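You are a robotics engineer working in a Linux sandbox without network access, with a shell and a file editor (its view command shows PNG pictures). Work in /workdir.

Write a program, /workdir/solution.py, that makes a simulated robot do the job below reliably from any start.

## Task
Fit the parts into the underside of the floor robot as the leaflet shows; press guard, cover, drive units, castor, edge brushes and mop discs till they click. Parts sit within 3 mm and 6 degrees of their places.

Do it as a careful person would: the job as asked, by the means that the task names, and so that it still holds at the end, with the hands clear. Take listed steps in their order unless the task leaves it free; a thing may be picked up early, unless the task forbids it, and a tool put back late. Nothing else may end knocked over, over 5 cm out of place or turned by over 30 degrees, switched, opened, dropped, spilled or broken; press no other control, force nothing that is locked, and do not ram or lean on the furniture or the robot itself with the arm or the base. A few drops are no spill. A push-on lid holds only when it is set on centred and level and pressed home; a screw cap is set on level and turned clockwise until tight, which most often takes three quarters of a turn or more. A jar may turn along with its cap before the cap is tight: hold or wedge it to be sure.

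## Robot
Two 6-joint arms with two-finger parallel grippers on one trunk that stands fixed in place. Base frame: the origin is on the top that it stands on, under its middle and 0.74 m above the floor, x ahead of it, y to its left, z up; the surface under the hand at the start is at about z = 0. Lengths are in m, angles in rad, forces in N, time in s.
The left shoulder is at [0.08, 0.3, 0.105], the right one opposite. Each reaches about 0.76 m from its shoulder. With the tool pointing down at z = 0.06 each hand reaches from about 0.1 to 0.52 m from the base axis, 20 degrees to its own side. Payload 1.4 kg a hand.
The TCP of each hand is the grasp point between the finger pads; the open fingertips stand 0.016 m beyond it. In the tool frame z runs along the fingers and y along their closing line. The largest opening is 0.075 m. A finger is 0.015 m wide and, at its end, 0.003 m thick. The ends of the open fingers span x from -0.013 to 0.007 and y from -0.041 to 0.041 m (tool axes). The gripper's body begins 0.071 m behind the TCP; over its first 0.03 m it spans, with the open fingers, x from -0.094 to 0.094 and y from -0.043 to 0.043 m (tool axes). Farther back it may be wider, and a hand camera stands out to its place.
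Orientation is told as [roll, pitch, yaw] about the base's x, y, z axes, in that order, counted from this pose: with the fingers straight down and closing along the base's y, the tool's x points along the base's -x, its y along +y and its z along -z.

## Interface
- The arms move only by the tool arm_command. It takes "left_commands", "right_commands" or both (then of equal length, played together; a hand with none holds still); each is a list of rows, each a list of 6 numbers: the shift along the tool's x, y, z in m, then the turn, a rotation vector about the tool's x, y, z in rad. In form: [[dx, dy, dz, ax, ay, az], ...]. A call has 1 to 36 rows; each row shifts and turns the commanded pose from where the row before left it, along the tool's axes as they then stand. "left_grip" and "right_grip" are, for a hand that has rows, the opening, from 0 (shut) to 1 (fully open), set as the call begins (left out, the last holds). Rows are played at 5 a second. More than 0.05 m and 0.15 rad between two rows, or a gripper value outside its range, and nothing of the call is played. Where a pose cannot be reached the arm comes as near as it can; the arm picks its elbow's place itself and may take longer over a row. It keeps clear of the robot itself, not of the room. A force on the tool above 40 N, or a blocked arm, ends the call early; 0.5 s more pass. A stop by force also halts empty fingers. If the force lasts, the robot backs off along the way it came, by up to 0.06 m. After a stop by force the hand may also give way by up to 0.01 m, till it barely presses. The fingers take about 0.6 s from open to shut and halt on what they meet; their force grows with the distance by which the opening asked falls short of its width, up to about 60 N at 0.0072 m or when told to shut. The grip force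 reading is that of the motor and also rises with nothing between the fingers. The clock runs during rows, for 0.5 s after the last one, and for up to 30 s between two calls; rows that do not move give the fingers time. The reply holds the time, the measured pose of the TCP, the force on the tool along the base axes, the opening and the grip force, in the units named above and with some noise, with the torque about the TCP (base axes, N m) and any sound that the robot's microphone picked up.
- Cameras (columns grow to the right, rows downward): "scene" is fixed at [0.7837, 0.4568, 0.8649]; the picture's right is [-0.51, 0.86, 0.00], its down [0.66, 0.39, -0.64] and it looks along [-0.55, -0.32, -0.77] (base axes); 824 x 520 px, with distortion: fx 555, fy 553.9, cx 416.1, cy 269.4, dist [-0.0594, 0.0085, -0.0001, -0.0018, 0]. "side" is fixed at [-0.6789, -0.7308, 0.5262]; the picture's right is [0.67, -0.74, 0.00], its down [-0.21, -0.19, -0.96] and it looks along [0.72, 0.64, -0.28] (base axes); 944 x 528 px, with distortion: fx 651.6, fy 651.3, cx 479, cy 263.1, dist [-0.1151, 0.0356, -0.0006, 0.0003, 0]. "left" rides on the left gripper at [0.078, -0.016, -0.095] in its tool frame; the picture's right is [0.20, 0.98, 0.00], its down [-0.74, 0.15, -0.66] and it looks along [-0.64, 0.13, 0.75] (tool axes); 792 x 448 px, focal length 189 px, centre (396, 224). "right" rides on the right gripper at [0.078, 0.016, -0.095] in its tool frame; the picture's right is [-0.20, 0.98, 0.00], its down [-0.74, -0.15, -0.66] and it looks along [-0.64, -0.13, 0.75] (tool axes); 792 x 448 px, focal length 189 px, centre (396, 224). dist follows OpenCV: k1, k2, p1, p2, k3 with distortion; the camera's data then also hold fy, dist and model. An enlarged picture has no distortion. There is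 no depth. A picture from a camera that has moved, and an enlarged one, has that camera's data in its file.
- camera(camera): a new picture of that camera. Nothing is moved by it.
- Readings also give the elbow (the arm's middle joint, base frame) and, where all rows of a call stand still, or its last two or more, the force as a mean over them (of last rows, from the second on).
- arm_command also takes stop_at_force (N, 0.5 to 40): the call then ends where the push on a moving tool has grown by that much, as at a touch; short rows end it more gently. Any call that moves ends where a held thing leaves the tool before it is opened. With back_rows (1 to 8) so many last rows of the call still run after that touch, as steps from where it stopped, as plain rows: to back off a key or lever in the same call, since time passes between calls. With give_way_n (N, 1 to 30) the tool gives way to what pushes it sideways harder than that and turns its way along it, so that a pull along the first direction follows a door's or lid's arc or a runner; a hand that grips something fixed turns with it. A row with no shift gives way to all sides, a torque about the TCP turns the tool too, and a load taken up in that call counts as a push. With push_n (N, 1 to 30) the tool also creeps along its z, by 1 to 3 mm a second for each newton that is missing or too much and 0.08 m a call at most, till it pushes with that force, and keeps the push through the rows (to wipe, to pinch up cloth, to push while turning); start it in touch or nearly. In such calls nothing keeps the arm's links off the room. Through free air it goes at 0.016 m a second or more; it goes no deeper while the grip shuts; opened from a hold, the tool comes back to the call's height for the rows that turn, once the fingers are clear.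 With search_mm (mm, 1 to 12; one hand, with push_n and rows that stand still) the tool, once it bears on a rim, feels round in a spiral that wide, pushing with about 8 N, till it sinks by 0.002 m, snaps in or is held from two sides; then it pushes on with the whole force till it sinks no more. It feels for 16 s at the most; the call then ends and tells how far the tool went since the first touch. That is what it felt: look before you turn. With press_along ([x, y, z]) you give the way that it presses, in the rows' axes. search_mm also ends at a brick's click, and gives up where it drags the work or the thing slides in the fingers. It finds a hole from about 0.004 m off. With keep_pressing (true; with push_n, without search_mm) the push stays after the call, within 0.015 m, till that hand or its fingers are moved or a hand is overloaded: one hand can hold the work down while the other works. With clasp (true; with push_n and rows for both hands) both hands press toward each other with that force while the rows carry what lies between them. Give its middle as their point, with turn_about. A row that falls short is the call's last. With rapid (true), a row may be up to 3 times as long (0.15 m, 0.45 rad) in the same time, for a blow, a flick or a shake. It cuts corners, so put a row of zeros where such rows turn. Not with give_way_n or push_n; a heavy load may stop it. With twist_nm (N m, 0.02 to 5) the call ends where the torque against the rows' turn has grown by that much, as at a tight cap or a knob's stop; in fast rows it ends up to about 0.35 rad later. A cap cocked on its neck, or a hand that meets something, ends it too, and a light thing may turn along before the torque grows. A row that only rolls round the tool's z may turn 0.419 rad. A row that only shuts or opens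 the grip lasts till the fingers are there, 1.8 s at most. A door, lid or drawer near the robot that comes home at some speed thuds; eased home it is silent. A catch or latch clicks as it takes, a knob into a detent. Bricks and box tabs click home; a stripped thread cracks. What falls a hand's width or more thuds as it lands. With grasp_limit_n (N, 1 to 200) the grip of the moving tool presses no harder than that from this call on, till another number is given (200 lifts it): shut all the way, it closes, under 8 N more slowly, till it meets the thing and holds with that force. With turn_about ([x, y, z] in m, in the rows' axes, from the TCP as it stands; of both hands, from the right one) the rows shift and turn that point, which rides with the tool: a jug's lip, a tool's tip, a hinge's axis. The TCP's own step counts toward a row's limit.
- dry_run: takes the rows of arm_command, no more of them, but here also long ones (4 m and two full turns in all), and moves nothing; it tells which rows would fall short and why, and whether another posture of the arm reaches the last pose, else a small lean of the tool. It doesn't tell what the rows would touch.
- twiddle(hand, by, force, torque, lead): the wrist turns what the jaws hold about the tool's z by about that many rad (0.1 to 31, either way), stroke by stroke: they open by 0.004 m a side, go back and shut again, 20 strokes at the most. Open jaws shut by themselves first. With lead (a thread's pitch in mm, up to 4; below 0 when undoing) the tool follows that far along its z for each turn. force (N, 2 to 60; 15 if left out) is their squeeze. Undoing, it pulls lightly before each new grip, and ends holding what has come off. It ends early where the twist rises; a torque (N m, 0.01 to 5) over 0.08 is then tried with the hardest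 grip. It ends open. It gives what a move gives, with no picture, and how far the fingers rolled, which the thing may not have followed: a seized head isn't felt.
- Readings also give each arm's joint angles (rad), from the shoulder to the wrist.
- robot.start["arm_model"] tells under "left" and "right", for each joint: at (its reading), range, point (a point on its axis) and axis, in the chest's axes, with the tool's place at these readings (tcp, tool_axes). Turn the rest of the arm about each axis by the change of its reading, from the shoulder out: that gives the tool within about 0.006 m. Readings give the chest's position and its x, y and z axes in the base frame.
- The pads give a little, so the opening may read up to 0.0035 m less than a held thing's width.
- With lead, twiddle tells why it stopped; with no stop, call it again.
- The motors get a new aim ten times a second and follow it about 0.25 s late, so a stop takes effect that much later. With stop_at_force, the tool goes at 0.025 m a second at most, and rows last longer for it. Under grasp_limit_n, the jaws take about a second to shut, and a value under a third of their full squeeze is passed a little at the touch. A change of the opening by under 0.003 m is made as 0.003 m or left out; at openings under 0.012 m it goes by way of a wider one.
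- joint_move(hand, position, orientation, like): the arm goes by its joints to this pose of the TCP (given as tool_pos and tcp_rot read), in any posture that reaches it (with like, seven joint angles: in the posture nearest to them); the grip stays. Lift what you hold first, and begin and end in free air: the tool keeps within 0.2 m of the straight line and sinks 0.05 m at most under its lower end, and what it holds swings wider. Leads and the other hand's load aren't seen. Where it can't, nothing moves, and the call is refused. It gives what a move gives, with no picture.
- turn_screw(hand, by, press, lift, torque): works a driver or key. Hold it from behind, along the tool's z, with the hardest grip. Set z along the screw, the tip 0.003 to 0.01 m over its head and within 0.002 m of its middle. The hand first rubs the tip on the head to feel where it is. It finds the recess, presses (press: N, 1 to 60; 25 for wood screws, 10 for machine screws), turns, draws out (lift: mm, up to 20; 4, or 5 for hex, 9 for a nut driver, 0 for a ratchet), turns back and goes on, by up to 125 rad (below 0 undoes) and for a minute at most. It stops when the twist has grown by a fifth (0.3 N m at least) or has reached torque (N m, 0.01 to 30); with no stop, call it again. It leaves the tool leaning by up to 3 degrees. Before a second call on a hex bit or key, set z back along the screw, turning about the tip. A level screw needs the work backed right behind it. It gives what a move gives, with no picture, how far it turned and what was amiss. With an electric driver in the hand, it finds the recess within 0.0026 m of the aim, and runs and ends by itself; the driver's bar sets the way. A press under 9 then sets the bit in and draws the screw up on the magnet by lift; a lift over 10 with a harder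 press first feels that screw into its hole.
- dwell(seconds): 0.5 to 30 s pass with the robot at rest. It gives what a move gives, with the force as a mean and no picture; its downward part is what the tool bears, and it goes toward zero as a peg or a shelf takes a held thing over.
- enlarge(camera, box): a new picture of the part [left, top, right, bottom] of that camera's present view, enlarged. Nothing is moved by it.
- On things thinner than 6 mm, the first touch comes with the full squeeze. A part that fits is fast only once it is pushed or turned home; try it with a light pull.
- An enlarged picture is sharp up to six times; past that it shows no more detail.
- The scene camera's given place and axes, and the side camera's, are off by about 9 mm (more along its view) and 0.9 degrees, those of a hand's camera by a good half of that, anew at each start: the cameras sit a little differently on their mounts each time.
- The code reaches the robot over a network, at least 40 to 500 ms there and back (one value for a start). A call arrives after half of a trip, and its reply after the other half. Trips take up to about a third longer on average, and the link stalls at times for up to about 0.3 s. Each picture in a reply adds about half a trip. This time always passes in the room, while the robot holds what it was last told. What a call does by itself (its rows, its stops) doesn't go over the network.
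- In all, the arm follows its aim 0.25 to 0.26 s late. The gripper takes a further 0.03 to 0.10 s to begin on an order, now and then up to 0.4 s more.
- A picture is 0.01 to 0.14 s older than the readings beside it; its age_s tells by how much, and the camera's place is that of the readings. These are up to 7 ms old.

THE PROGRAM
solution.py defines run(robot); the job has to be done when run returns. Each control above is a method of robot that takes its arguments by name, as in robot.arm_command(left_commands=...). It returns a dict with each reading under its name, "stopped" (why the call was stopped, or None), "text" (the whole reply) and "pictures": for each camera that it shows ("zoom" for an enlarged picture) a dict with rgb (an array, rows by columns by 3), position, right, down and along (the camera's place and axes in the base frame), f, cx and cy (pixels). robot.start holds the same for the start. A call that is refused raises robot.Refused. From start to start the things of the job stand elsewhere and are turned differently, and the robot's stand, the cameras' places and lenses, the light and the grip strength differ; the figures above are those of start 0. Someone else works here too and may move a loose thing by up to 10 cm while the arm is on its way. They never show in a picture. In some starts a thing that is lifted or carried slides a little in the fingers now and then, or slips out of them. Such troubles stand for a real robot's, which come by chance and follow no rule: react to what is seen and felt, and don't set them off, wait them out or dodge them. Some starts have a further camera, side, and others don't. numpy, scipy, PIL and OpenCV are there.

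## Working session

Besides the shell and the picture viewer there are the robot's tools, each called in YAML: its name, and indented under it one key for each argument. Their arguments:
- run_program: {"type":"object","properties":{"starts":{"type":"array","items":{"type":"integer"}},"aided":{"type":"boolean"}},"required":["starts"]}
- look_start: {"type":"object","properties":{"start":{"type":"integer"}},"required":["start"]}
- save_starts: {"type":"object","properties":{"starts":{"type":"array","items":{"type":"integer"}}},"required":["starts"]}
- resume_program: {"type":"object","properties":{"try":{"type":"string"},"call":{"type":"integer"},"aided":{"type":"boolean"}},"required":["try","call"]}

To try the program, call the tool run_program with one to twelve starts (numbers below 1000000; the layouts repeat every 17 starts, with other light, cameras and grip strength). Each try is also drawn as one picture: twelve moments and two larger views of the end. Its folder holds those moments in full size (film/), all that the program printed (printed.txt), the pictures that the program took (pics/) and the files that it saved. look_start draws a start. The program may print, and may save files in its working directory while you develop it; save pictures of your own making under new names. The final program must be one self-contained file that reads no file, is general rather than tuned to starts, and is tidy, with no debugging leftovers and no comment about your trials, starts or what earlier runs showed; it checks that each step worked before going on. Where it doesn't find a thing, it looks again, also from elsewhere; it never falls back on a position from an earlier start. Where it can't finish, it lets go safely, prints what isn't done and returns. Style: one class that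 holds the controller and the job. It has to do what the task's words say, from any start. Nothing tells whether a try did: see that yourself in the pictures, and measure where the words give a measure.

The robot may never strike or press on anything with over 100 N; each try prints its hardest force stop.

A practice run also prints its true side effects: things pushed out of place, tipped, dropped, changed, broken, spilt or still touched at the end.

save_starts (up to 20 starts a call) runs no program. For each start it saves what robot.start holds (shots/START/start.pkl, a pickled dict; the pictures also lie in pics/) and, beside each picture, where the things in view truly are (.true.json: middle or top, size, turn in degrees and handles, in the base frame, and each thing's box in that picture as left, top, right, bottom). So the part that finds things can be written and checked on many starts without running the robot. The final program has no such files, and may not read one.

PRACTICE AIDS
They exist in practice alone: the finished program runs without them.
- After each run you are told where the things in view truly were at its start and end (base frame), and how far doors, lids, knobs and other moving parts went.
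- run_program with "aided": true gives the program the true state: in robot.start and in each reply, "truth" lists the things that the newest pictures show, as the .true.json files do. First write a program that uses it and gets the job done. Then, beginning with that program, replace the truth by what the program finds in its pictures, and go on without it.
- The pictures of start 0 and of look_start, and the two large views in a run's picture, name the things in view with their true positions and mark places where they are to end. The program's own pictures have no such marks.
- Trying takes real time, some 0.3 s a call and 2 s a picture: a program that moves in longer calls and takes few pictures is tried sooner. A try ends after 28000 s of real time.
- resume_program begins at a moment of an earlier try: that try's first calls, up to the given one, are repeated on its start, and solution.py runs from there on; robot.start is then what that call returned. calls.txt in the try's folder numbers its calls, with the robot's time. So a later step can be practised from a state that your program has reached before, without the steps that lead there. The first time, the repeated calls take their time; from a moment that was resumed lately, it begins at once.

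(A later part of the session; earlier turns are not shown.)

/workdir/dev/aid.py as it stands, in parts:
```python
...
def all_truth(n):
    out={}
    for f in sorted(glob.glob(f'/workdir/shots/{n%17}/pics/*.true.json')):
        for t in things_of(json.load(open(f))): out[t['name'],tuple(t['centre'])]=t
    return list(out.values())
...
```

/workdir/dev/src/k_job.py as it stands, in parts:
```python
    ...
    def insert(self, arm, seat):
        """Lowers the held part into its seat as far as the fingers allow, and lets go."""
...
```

```bash
cd /workdir/runs; grep -c "out of reach" 025_*/log.txt 024*/log.txt; grep -h "out of reach" 025_*/log.txt | sed 's/.*  //' | sort | uniq -c; for r in 120 123 124 126 135; do grep "out of reach" 025_start$r/log.txt | cut -c1-60 | head -5; done; grep -n "out of reach" 025_start125/log.txt | cut -c1-70 | head -8; awk '{n=$1+0; if(n>0)c=n} c>=1078 && c<=1085' 025_start125/log.txt | cut -c1-150; sed -n '1080,1090p' 025_start125/calls.txt | cut -c1-200
```

```text
025_start120/log.txt:0
025_start123/log.txt:0
025_start124/log.txt:4
025_start125/log.txt:52
025_start126/log.txt:0
025_start135/log.txt:0
024_start102/log.txt:0
024_start103/log.txt:0
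      1 left hand out of reach, approached as far as the arm can: row 1 (row 1: joint 4 at its end (1 is at the shoulder); short by 0.009 m and 0.052 rad)
      1 left hand out of reach, approached as far as the arm can: row 1 (row 1: joint 4 at its end (1 is at the shoulder); short by 0.014 m and 0.07 rad)
      1 left hand out of reach, approached as far as the arm can: row 1 (row 1: joint 4 at its end (1 is at the shoulder); short by 0.015 m and 0.105 rad)
      1 left hand out of reach, approached as far as the arm can: row 1 (row 1: joint 4, 6 at its end (1 is at the shoulder); short by 0.012 m and 0.07 rad)
      1 left hand out of reach, approached as far as the arm can: row 1 (row 1: joint 4, 6 at its end (1 is at the shoulder); short by 0.022 m and 0.105 rad)
      1 left hand out of reach, approached as far as the arm can: row 1 (row 1: joint 4, 6 at its end (1 is at the shoulder); short by 0.025 m and 0.07 rad)
      1 left hand out of reach, approached as far as the arm can: row 1 (row 1: joint 6 at its end (1 is at the shoulder); short by 0.003 m and 0.017 rad)
      1 left hand out of reach, approached as far as the arm can: row 1 (row 1: joint 6 at its end (1 is at the shoulder); short by 0.006 m and 0.052 rad)
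      2 left hand out of reach, approached as far as the arm can: row 1 (row 1: joint 6 at its end (1 is at the shoulder); short by 0.007 m and 0.07 rad)
      1 left hand out of reach, approached as far as the arm can: row 1 (row 1: joint 6 at its end (1 is at the shoulder); short by 0.008 m and 0.07 rad)
      1 left hand out of reach, approached as far as the arm can: row 1 (row 1: joint 6 at its end (1 is at the shoulder); short by 0.009 m and 0.07 rad)
      1 left hand out of reach, approached as far as the arm can: row 1 (row 1: joint 6 at its end (1 is at the shoulder); short by 0.01 m and 0.07 rad)
      1 left hand out of reach, approached as far as the arm can: row 1 (row 1: joint 6 at its end (1 is at the shoulder); short by 0.011 m and 0.017 rad)
      1 left hand out of reach, approached as far as the arm can: row 1 (row 1: joint 6 at its end (1 is at the shoulder); short by 0.012 m and 0.105 rad)
      1 left hand out of reach, approached as far as the arm can: row 1 (row 1: joint 6 at its end (1 is at the shoulder); short by 0.013 m and 0.122 rad)
      1 left hand out of reach, approached as far as the arm can: row 1 (row 1: joint 6 at its end (1 is at the shoulder); short by 0.015 m and 0.087 rad)
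      1 left hand out of reach, approached as far as the arm can: row 1 (row 1: joint 6 at its end (1 is at the shoulder); short by 0.016 m and 0.052 rad)
      3 left hand out of reach, approached as far as the arm can: row 1 (row 1: joint 6 at its end (1 is at the shoulder); short by 0.016 m and 0.087 rad)
      5 left hand out of reach, approached as far as the arm can: row 1 (row 1: joint 6 at its end (1 is at the shoulder); short by 0.017 m and 0.087 rad)
      3 left hand out of reach, approached as far as the arm can: row 1 (row 1: joint 6 at its end (1 is at the shoulder); short by 0.018 m and 0.087 rad)
      2 left hand out of reach, approached as far as the arm can: row 1 (row 1: joint 6 at its end (1 is at the shoulder); short by 0.02 m and 0.07 rad)
      1 left hand out of reach, approached as far as the arm can: row 1 (row 1: joint 6 at its end (1 is at the shoulder); short by 0.02 m and 0.087 rad)
      1 left hand out of reach, approached as far as the arm can: row 1 (row 1: joint 6 at its end (1 is at the shoulder); short by 0.033 m and 0.087 rad)
      1 left hand out of reach, approached as far as the arm can: row 1 (row 1: joint 6 at its end (1 is at the shoulder); short by 0.035 m and 0.087 rad)
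      1 left hand out of reach, approached as far as the arm can: row 1 (row 1: joint 6 at its end (1 is at the shoulder); short by 0.041 m and 0.122 rad)
      1 left hand out of reach, approached as far as the arm can: row 1 (row 1: the arm would meet the other arm; short by 0.004 m and 0.017 rad)
      1 left hand out of reach, approached as far as the arm can: row 2 (row 2: joint 4 at its end (1 is at the shoulder); short by 0.005 m and 0.035 rad)
      1 left hand out of reach, approached as far as the arm can: row 2 (row 2: joint 4 at its end (1 is at the shoulder); short by 0.006 m and 0.035 rad)
      1 left hand out of reach, approached as far as the arm can: row 2 (row 2: joint 4 at its end (1 is at the shoulder); short by 0.007 m and 0.052 rad)
      1 left hand out of reach, approached as far as the arm can: row 2 (row 2: joint 4 at its end (1 is at the shoulder); short by 0.013 m and 0.105 rad)
      1 left hand out of reach, approached as far as the arm can: row 2 (row 2: joint 6 at its end (1 is at the shoulder); short by 0.005 m and 0.052 rad)
      1 left hand out of reach, approached as far as the arm can: row 2 (row 2: joint 6 at its end (1 is at the shoulder); short by 0.006 m and 0.07 rad)
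      1 left hand out of reach, approached as far as the arm can: row 2 (row 2: joint 6 at its end (1 is at the shoulder); short by 0.01 m and 0.07 rad)
      1 left hand out of reach, approached as far as the arm can: row 2 (row 2: joint 6 at its end (1 is at the shoulder); short by 0.024 m and 0.052 rad)
      1 left hand out of reach, approached as far as the arm can: row 3 (row 3: joint 6 at its end (1 is at the shoulder); short by 0.014 m and 0.14 rad)
      1 left hand out of reach, approached as far as the arm can: row 4 (row 4: joint 4 at its end (1 is at the shoulder); short by 0.007 m and 0.035 rad)
      1 left hand out of reach, approached as far as the arm can: row 4 (row 4: joint 4 at its end (1 is at the shoulder); short by 0.011 m and 0.07 rad)
      1 left hand out of reach, approached as far as the arm can: row 4 (row 4: joint 4 at its end (1 is at the shoulder); short by 0.013 m and 0.122 rad)
      1 left hand out of reach, approached as far as the arm can: row 5 (row 5: joint 4 at its end (1 is at the shoulder); short by 0.007 m and 0.0 rad)
      1 left hand out of reach, approached as far as the arm can: row 5 (row 5: joint 4 at its end (1 is at the shoulder); short by 0.011 m and 0.07 rad)
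      1 left hand out of reach, approached as far as the arm can: row 6 (row 6: the arm would meet the other arm; short by 0.003 m and 0.017 rad)
      1 left hand out of reach, approached as far as the arm can: row 7 (row 7: joint 6 at its end (1 is at the shoulder); short by 0.012 m and 0.052 rad)
      1 right hand out of reach, approached as far as the arm can: row 1 (row 1: the arm would meet the robot's body; short by 0.003 m and 0.052 rad)
      1 right hand out of reach, approached as far as the arm can: row 13 (row 13: joint 6 at its end (1 is at the shoulder); short by 0.005 m and 0.14 rad)
      1 right hand out of reach, approached as far as the arm can: row 2 (row 2: joint 6 at its end (1 is at the shoulder); short by 0.012 m and 0.105 rad)
      1 right hand out of reach, approached as far as the arm can: row 20 (row 20: the arm would meet the robot's body; short by 0.003 m and 0.122 rad)
120 arm_command right_commands=36 z 136.4 F [-0.7, 0.7, 0.7]
121 arm_command right_commands=9 z 135.9 F [0.3, 1.3, 2.1] o
123 arm_command right_commands=36 z 153.8 F [0.9, -0.6, 0.9]
127 arm_command right_commands=36 z 155.4 F [-1.0, 1.2, 0.5]
1480:1088 arm_command left_commands=8 z 62.5 F [1.0, -0.6, 0.9] op 0.0
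1481:1089 arm_command left_commands=3 z 62.3 F [0.5, -1.1, 1.1] op 0.0
1494:1098 arm_command left_commands=10 z 101.3 F [-0.7, 0.7, -1.6] op 
1503:1105 arm_command left_commands=36 z 251.2 F [-1.2, 0.1, -1.7] op 
1504:1106 arm_command left_commands=16 z 236.5 F [-2.1, -0.2, -2.9] op
1511:1109 arm_command left_commands=36 z 257.7 F [2.0, -0.1, 0.9] op 0
1517:1113 arm_command left_commands=19 z 256.9 F [-0.7, 0.9, -1.0] op 
1521:1117 arm_command left_commands=29 z 288.8 F [-2.4, -0.6, -2.3] op
1078 arm_command left_commands=3 z 98.4 F [0.2, 0.1, 23.4] op 0.0554 40.4  heard: snap
1079 arm_command left_commands=3 z 99.6 F [1.3, 0.5, 2.0] op 0.0554 40.5  
1080 arm_command left_commands=4 left_grip=0.859 z 99.7 F [-0.1, 0.1, 0.1] op 0.0643 0.0  
1081 arm_command left_commands=10 z 145.0 F [-1.3, 0.7, -2.3] op 0.0643 0.0  
1082 enlarge camera=left box=[324   0 790 263]  
    deck q 0.66 c 0.62 e 0.84 s 0.68 n 299 [-0.3 -2.7  0.1 -0.5  0.3 -0.5]
1083 enlarge camera=left box=[311 124 495 228]  
    part q 0.76 c 0.65 e 0.94 s 0.72 n 172 [ 0.5 -0.2 -0.  -0.2 -0.2  0. ]
 > 1083 seated [ 0.5 -0.2 -0.  -0.2 -0.2 -0. ]
checkpoint c1083 1083
>> 1083 mop disc left grip [0. 0. 0. 0. 0. 0.] cost 0.0 total 1.2 from [ 162. -146.    7.] tilt 3 to seat
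1084 arm_command left_commands=30 z 82.9 F [0.4, 1.3, -0.8] op 0.0643 0.0  
1085 arm_command left_commands=4 left_grip=0.973 z 83.0 F [-0.1, 1.2, 0.7] op 0.0733 0.0  
1080 2528.2 s arm_command
1081 2530.8 s arm_command
1082 2530.9 s enlarge
1083 2531.4 s enlarge
1084 2538.3 s arm_command
1085 2540.0 s arm_command
1086 2540.1 s enlarge
1087 2540.5 s enlarge
1088 2542.6 s arm_command
1089 2543.4 s arm_command
1090 2544.6 s arm_command
```

```bash
cd /workdir; python - <<'EOF'
import sys; sys.path.insert(0,'dev')
from aid import *
seen=set()
for t in all_truth(3)+all_truth(4):
    if t['name'] not in seen: seen.add(t['name']); print({k:v for k,v in t.items() if k not in('box','centre','yaw')})
EOF
for r in 024_start102 025_start12{0,3,4,5,6}; do awk '/^>> [0-9]+ [a-z ]+ (left|right) /{k=$3" "$4} /seated/{print k, FILENAME, $0}' runs/$r/log.txt; done | sed 's/runs.02._start//; s/.log.txt *>//; s/ left\| right//; s/seated//; s/  */ /g' | sort -s -k1,2 | cut -c1-70 | paste - - 
```

```text
{'name': 'floor robot', 'size': [0.28, 0.28, 0.073], 'tilt': 0, 'foot_top_z': [0.012, 0.085]}
{'name': 'brush roller', 'size': [0.148, 0.033, 0.031], 'tilt': 15, 'foot_top_z': [0.0, 0.051]}
{'name': 'battery pack', 'size': [0.071, 0.037, 0.032], 'tilt': 0, 'foot_top_z': [0.012, 0.044]}
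{'name': 'dust box', 'size': [0.066, 0.052, 0.034], 'tilt': 0, 'foot_top_z': [0.012, 0.046]}
{'name': 'filter cassette', 'size': [0.059, 0.045, 0.019], 'tilt': 0, 'foot_top_z': [0.012, 0.031]}
{'name': 'roller guard', 'size': [0.164, 0.049, 0.013], 'tilt': 0, 'foot_top_z': [0.012, 0.025]}
{'name': 'battery cover', 'size': [0.08, 0.046, 0.012], 'tilt': 0, 'foot_top_z': [0.012, 0.024]}
{'name': 'drive unit', 'size': [0.029, 0.071, 0.053], 'tilt': 0, 'foot_top_z': [0.012, 0.065]}
{'name': 'edge brush', 'size': [0.065, 0.057, 0.022], 'tilt': 0, 'foot_top_z': [0.012, 0.034]}
{'name': 'mop disc', 'size': [0.057, 0.057, 0.021], 'tilt': 0, 'foot_top_z': [0.012, 0.033]}
{'name': 'ball castor', 'size': [0.029, 0.029, 0.046], 'tilt': 89, 'foot_top_z': [0.009, 0.044]}
{'name': 'floor robot board', 'size': [0.78, 0.32, 0.012], 'tilt': 0, 'foot_top_z': [0.0, 0.012]}
{'name': 'floor robot leaflet', 'size': [0.42, 0.193, 0.265], 'tilt': 0, 'foot_top_z': [0.0, 0.265]}
battery 102 236 [-0.4 -0.1 -1.6 0.1 0. 0.2]	battery 120 524 [ 0.2 0.7 -0.1 0. 0.3 -0.3]
battery 123 276 [ 0.4 0.2 -0.3 -0.7 0.1 -0.5]	battery 124 297 [ 0.1 -0.7 -1.2 -0.2 -0.4 0.3]
battery 125 505 [ 0.3 -0.6 -0. 0.1 -0. 0. ]	battery 126 265 [ 0.1 0.7 -0.6 0. 0. -0.3]
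battery cover 102 284 [-0.3 0.5 -1.3 1. -0.1 0.1]	battery cover 124 365 [ 0.2 0.1 1.1 0.2 -0.3 -0.3]
battery cover 124 382 [-0.1 -0.1 -0.3 0.2 -0.5 -0.3]	battery cover 125 549 [-0. -0. 0.1 -0.2 -0.3 -0.2]
battery cover 126 313 [-0.4 -0.7 -1. 0.1 0.1 -0.1]	brush roller 102 140 [-0.4 0.2 0.6 0. 0.6 0. ]
brush roller 120 298 [ 0.3 0.7 0.6 0. -0.2 -0.4]	brush roller 123 167 [-0.6 0.5 0.7 -0.1 0. -0.2]
brush roller 124 209 [-0.6 -0.5 0.3 -0.4 0.9 -0.1]	brush roller 125 409 [-0.2 -0.4 0.4 0.1 0.4 -0.1]
brush roller 126 194 [-0.2 0.3 0.8 -0.3 0.2 0.3]	castor 102 535 [-1. 0. 2.4 0.1 -0.7 -0. ]
castor 102 550 [-0.9 0. 1.3 0.2 -0.3 -0. ]	castor 125 866 [-0.5 -0. 2.4 0. 0.2 0. ]
castor 125 883 [-0.7 0.1 1.2 0.2 -0.1 -0. ]	castor 126 1055 [ 3. 1.6 1.8 6.8 -12.9 0. ]
drive unit 102 322 [-0.3 -0.2 1.5 0.3 -0.2 0.1]	drive unit 102 338 [-0.3 -0. 0.4 -0.2 -0.6 0.1]
drive unit 102 463 [-0.6 -0.2 1.4 -0.1 -0.4 -0.4]	drive unit 102 480 [-0.2 0.1 -0.1 -0.1 -0.7 -0.2]
drive unit 124 416 [-0.1 -0.1 0.9 0.6 -0.7 -0.2]	drive unit 124 430 [-0.5 0. 0.6 0.7 -0.3 -0.4]
drive unit 124 526 [-0.5 0. 1.4 0.9 -0.3 0.2]	drive unit 124 541 [-0.2 -0. -0.1 1.1 -0.5 0.1]
drive unit 125 629 [-0.5 -0. 1.5 0.2 -0.6 0.4]	drive unit 125 643 [-0.3 0. 0.3 0. -0.6 0.3]
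drive unit 125 734 [-0.4 0.1 1.3 0. -0.5 0.1]	drive unit 125 749 [-0.1 0.1 0.1 -0.1 -0.4 0.2]
drive unit 126 799 [-0.6 -0.2 1.3 0.6 -0.5 0.1]	drive unit 126 813 [-0.3 0. 0.4 0.6 -0.5 0.1]
drive unit 126 937 [-0.6 -0.1 1.6 0.9 -0.4 -0.2]	drive unit 126 952 [-0.5 0. 0.3 0.9 -0.5 -0.2]
dust box 102 576 [ 0.2 0.3 -0.3 0.1 0.1 0. ]	dust box 125 921 [-0.3 0.3 -0. -0.2 0.2 0.1]
edge brush 102 668 [ 0. 0.1 0.1 -0.1 -0.1 -0. ]	edge brush 102 707 [ 0.1 -0.3 -0.1 0. 0. -0. ]
edge brush 125 1001 [ 0.4 0.3 -0.4 -0.1 -0.2 0. ]	edge brush 125 1044 [ 0.1 0.5 -1. 0.2 0.1 -0. ]
filter 102 623 [ 0.7 0. 0.1 0.1 -0. 0.1]	filter 125 962 [-0.9 -0. 0.1 0.1 -0.2 0.1]
mop disc 102 751 [ 0.3 -0.1 -0.2 -0.1 -0.1 0. ]	mop disc 102 796 [ 0.3 -0.2 -0.2 -0. -0.2 0. ]
mop disc 125 1083 [ 0.5 -0.2 -0. -0.2 -0.2 -0. ]	mop disc 125 1337 [-0.2 0. 0.4 0.5 0. 0. ]
roller guard 102 193 [-0.2 1.1 1.3 -0.1 0.1 0.1]	roller guard 120 449 [-0.1 1.1 0.9 -0.1 0.1 -0.2]
roller guard 120 469 [ 0. -1.2 1.3 0.2 0.2 -0.1]	roller guard 120 488 [-0. -1.1 1.3 0.1 0.1 -0.1]
roller guard 123 229 [ 0.3 0.7 1.1 -0.3 -0.1 0.1]	roller guard 124 248 [ 0.5 0.6 2.9 -0.1 -0.8 0.4]
roller guard 124 263 [ 0.1 0.8 1.7 -0.1 -0.4 0.3]	roller guard 125 467 [ 0.2 -0.8 1.3 0.1 -0.2 -0.2]
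roller guard 126 234 [-0. -0.6 0.9 0.5 -0.7 -0.3]	
```

```bash
cd /workdir && wc -l dev/src/* && cat dev/src/a_geom.py dev/src/b_shapes.py
```

```text
   96 dev/src/a_geom.py
  144 dev/src/b_shapes.py
   97 dev/src/c_models.py
  235 dev/src/d_vision.py
  171 dev/src/e_arm.py
  155 dev/src/f_parts.py
  227 dev/src/g_control.py
  156 dev/src/h_look.py
  107 dev/src/i_search.py
  122 dev/src/j_plan.py
  282 dev/src/k_job.py
 1792 total
"""Fits thirteen parts into the underside of a floor robot, in the order of its leaflet.

Everything is located by fitting edge models to enlarged pictures. The hand cameras are
calibrated against the fingers and the floor robot, so that each pick and each insertion
is steered by what one picture shows of both the part and its place.
"""
from contextlib import suppress
from itertools import product
from types import SimpleNamespace as Record

import cv2
import numpy as np
from scipy.optimize import least_squares
from scipy.spatial.transform import Rotation

MM = 0.001
X_AXIS, Y_AXIS, Z_AXIS = np.eye(3)
TOOL_DOWN = np.diag([-1.0, 1.0, -1.0])


# ---------------------------------------------------------------- poses

def norm(v):
    return np.sqrt(np.sum(np.square(v), axis=-1))


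def unit(v):
    return v / (norm(v)[..., None] + 1e-12)


def cross(a, b):
    a, b = np.asarray(a), np.asarray(b)
    return a[..., [1, 2, 0]] * b[..., [2, 0, 1]] - a[..., [2, 0, 1]] * b[..., [1, 2, 0]]


def rot(vector):
    """Rotation matrices of one or many rotation vectors."""
    return Rotation.from_rotvec(np.reshape(vector, (-1, 3))).as_matrix().reshape(np.shape(vector) + (3,))


def rotvec(matrix):
    return Rotation.from_matrix(matrix).as_rotvec()


def pose(rotation=np.eye(3), position=(0.0, 0.0, 0.0)):
    """One or many 4 x 4 poses."""
    rotation, position = np.asarray(rotation), np.asarray(position)
    out = np.zeros(np.broadcast_shapes(rotation.shape[:-2], position.shape[:-1]) + (4, 4))
    out[..., :3, :3], out[..., :3, 3], out[..., 3, 3] = rotation, position, 1.0
    return out


def shift(x=0.0, y=0.0, z=0.0):
    return pose(position=(x, y, z))


def spin(angle, axis=Z_AXIS):
    return pose(rot(np.multiply.outer(angle, axis)))


def inverse(poses):
    back = np.swapaxes(poses[..., :3, :3], -1, -2)
    return pose(back, -(back @ poses[..., :3, 3:])[..., 0])


def carry(poses, points):
    """Points (n x 3, or one) moved by one or many poses."""
    points = np.asarray(points, float)
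    if points.ndim == 1:
        return poses[..., :3, :3] @ points + poses[..., :3, 3]
    return points @ np.swapaxes(poses[..., :3, :3], -1, -2) + poses[..., None, :3, 3]


def nudge(poses, step, pivot=np.zeros(3)):
    """Poses shifted by step[:3] and turned by step[3:], along outer axes, about an own point."""
    step = np.asarray(step, float)
    turned = rot(step[..., 3:]) @ poses[..., :3, :3]
    return pose(turned, carry(poses, pivot) + step[..., :3] - turned @ pivot)


def gap(start, end, pivot=np.zeros(3)):
    """The step that nudges start into end."""
    turn = rotvec(end[..., :3, :3] @ np.swapaxes(start[..., :3, :3], -1, -2))
    return np.concatenate([carry(end, pivot) - carry(start, pivot), turn], axis=-1)


def swing(source, target):
    """The rotation vector of the shortest turn from one direction to another."""
    axis = cross(source, target)
    return unit(axis) * np.arctan2(norm(axis), source @ target)


def framed(rotation, sigmas):
    """Information matrix of six standard deviations that are given along other axes."""
    axes = np.kron(np.eye(2), rotation)
    return axes @ np.diag(np.asarray(sigmas, float) ** -2) @ axes.T


# ---------------------------------------------------------------- shapes (built in mm, kept in m)

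NONE, ORANGE, NAVY, SKY, GREY, SLATE, BLACK, WHITE, GREEN, CLEAR = range(10)


def spread(starts, ends, spacing):
    """Evenly spaced points on segments, and the segment of each."""
    counts = np.maximum(1, np.round(norm(ends - starts) / spacing)).astype(int)
    which = np.repeat(np.arange(len(counts)), counts)
    share = np.concatenate([(np.arange(n) + 0.7) / (n + 0.4) for n in counts])
    return starts[which] + share[:, None] * (ends - starts)[which], which


def wire(corners, facing=Z_AXIS, step=0, closed=True, spacing=3.0):
    """Edges drawn on a surface. step: 1 if the inside is darker, -1 if it is lighter."""
    corners = np.asarray(corners, float)
    starts, ends = (corners, np.roll(corners, -1, 0)) if closed else (corners[:-1], corners[1:])
    points, which = spread(starts, ends, spacing)
    count = len(points)
    return dict(points=points * MM, tangents=unit(ends - starts)[which],
                normals=np.tile(facing, (count, 2, 1)), paints=np.full((count, 2), NONE),
                crease=np.ones(count, bool), bevel=np.zeros(count), step=np.full(count, step))


def patch(points, paint, facing=Z_AXIS):
    """Surface points of a known colour."""
    points = np.asarray(points, float).reshape(-1, 3)
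    return dict(skin=points * MM, skin_normals=np.broadcast_to(facing, points.shape),
                skin_paints=np.full(len(points), paint))


def solid(rings, paints, bevel=0.0, spacing=3.0, edges=True, opaque=True):
    """A convex body over rings of corners. paints: of its bottom, each band and its top."""
    rings = np.asarray(rings, float)
    levels, sides = rings.shape[:2]
    paints = np.broadcast_to(paints, levels + 1)
    ahead = np.roll(rings, -1, 1)
    bands = unit(cross(ahead[1:] - rings[:-1], rings[1:] - ahead[:-1]))
    up = unit(cross(rings[0], ahead[0]).sum(0))
    faces = np.concatenate([np.tile(-up, (1, sides, 1)), bands, np.tile(up, (1, sides, 1))])
    colours = np.repeat(paints[:, None], sides, 1)
    starts = np.concatenate([rings, rings[:-1]]).reshape(-1, 3)
    ends = np.concatenate([ahead, rings[1:]]).reshape(-1, 3)
    normals = np.stack([np.concatenate([faces[1:], np.roll(bands, 1, 1)]),
                        np.concatenate([faces[:-1], bands])], 2).reshape(-1, 2, 3)
    pairs = np.stack([np.concatenate([colours[1:], colours[1:-1]]),
                      np.concatenate([colours[:-1], colours[1:-1]])], 2).reshape(-1, 2)
    crease = (np.sum(normals[:, 0] * normals[:, 1], 1) < 0.85) | (pairs[:, 0] != pairs[:, 1])
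    points, which = spread(starts, ends, spacing)
    planes = np.concatenate([[-up], bands.reshape(-1, 3), [up]])
    through = np.concatenate([rings[:1, 0], rings[:-1].reshape(-1, 3), rings[-1:, 0]])
    piece = dict(corners=rings.reshape(-1, 3) * MM)
    if opaque:
        piece["hull"] = planes, np.sum(planes * through, 1) * MM, piece["corners"]
    if edges:
        piece.update(points=(points - bevel * normals[which].sum(1)) * MM,
                     tangents=unit(ends - starts)[which], normals=normals[which],
                     paints=pairs[which], crease=crease[which],
                     bevel=np.full(len(which), bevel * MM), step=np.zeros(len(which), int))
    hubs = np.repeat(rings.mean(1)[:, None], sides, 1)
    lower, upper = np.concatenate([hubs[:1], rings]), np.concatenate([rings, hubs[-1:]])
    shares = (0.15, 0.38, 0.62, 0.85) if sides == 4 else (0.3, 0.7)
    skin = np.stack([(1 - a) * strip + a * np.roll(strip, -1, 1)
                     for b in shares for strip in [(1 - b) * lower + b * upper]
                     for a in (shares if sides == 4 else (0.5,))])
    wide = (norm(upper - lower) > 3.0) & (colours != NONE)
    wide &= (np.arange(sides) % max(1, sides // 16) == 0)
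    piece.update(skin=skin[:, wide].reshape(-1, 3) * MM,
                 skin_normals=np.tile(faces[wide], (len(skin), 1)),
                 skin_paints=np.tile(colours[wide], len(skin)))
    return piece


def oblong(length, width, z=0.0, x=0.0, y=0.0):
    return np.array([(1, 1, 0), (-1, 1, 0), (-1, -1, 0), (1, -1, 0)]) * [length / 2, width / 2, 0] + [x, y, z]


def circle(radius, z=0.0, x=0.0, y=0.0, sides=36):
    angles = np.arange(sides) * 2 * np.pi / sides
    return np.stack([x + radius * np.cos(angles), y + radius * np.sin(angles), np.full(sides, z)], 1)


def block(length, width, low, high, paints, x=0.0, y=0.0, **options):
    return solid([oblong(length, width, z, x, y) for z in (low, high)], paints, **options)


def lathe(profile, paints, x=0.0, y=0.0, sides=36, place=np.eye(4), **options):
    """A turned body from (radius, height) pairs; place (in mm) sets its axis."""
    return solid([carry(place, circle(r, z, x, y, sides)) for r, z in profile], paints, **options)


def shape(*pieces):
    """One model out of solids, wires and patches."""
    empty = {**wire(oblong(1, 1)), **patch(np.zeros(3), NONE), "corners": np.zeros((0, 3))}
    model = Record(**{key: np.concatenate([value[:0]] + [p[key] for p in pieces if key in p])
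                      for key, value in empty.items()})
    model.hulls = [p["hull"] for p in pieces if "hull" in p]
    owners = np.where(["hull" in p for p in pieces], np.cumsum(["hull" in p for p in pieces]) - 1, -1)
    model.owners = np.repeat(owners, [len(p.get("points", ())) for p in pieces])
    cloud = np.concatenate([model.corners, model.points])
    model.low, model.high = cloud.min(0), cloud.max(0)
    model.centre = (model.low + model.high) / 2
    model.radius = norm(cloud - model.centre).max()
    return model


def hidden(points, eye, hulls, place=np.eye(4), owners=-1):
    """Which points a viewer at eye cannot see because of convex bodies that stand at place."""
    back = inverse(place)
    points, eye = carry(back, points), carry(back, eye)
    out = np.zeros(len(points), bool)
    sight = unit(eye - points)
    for number, (planes, offsets, corners) in enumerate(hulls):
        middle = corners.mean(0)
        near = norm(cross(middle - points, sight)) < norm(corners - middle).max()
        near = np.flatnonzero(near & (owners != number))
        if len(near):
            room = offsets - 0.25 * MM - points[near] @ planes.T
            rate = sight[near] @ planes.T
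            reach = room / np.where(np.abs(rate) < 1e-9, 1e-9, rate)
            enter = np.where(rate <= -1e-9, reach, 0.0).max(1)
            leave = np.where(rate > -1e-9, reach, np.inf).min(1)
            out[near] |= enter < np.minimum(leave, norm(eye - points[near]))
    return out


def outline(model, eye):
    """The model's edge points that show from eye, with the colour on either side."""
    sight = eye - model.points
    front = np.einsum("nkj,nj->nk", model.normals, sight) > 0
    rim = front[:, 0] ^ front[:, 1]
    index = np.flatnonzero(rim | (model.crease & front[:, 0]))
    rim, bisector = rim[index], unit(model.normals[index].sum(1))
    outward = unit(cross(model.tangents[index], sight[index]))
    outward *= np.sign(np.sum(outward * bisector, 1))[:, None]
    points = model.points[index] + model.bevel[index, None] * np.where(rim[:, None], outward, bisector)
    paints = np.where(front[index], model.paints[index], NONE)
    weight = np.where(~rim & (model.bevel[index] > 0), 0.3, 1.0)
    keep = ~hidden(points, eye, model.hulls, owners=model.owners[index])
    return Record(points=points[keep], tangents=model.tangents[index][keep], paints=paints[keep],
                  weight=weight[keep], step=model.step[index][keep], rim=rim[keep],
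                  outward=outward[keep], index=index[keep])
```

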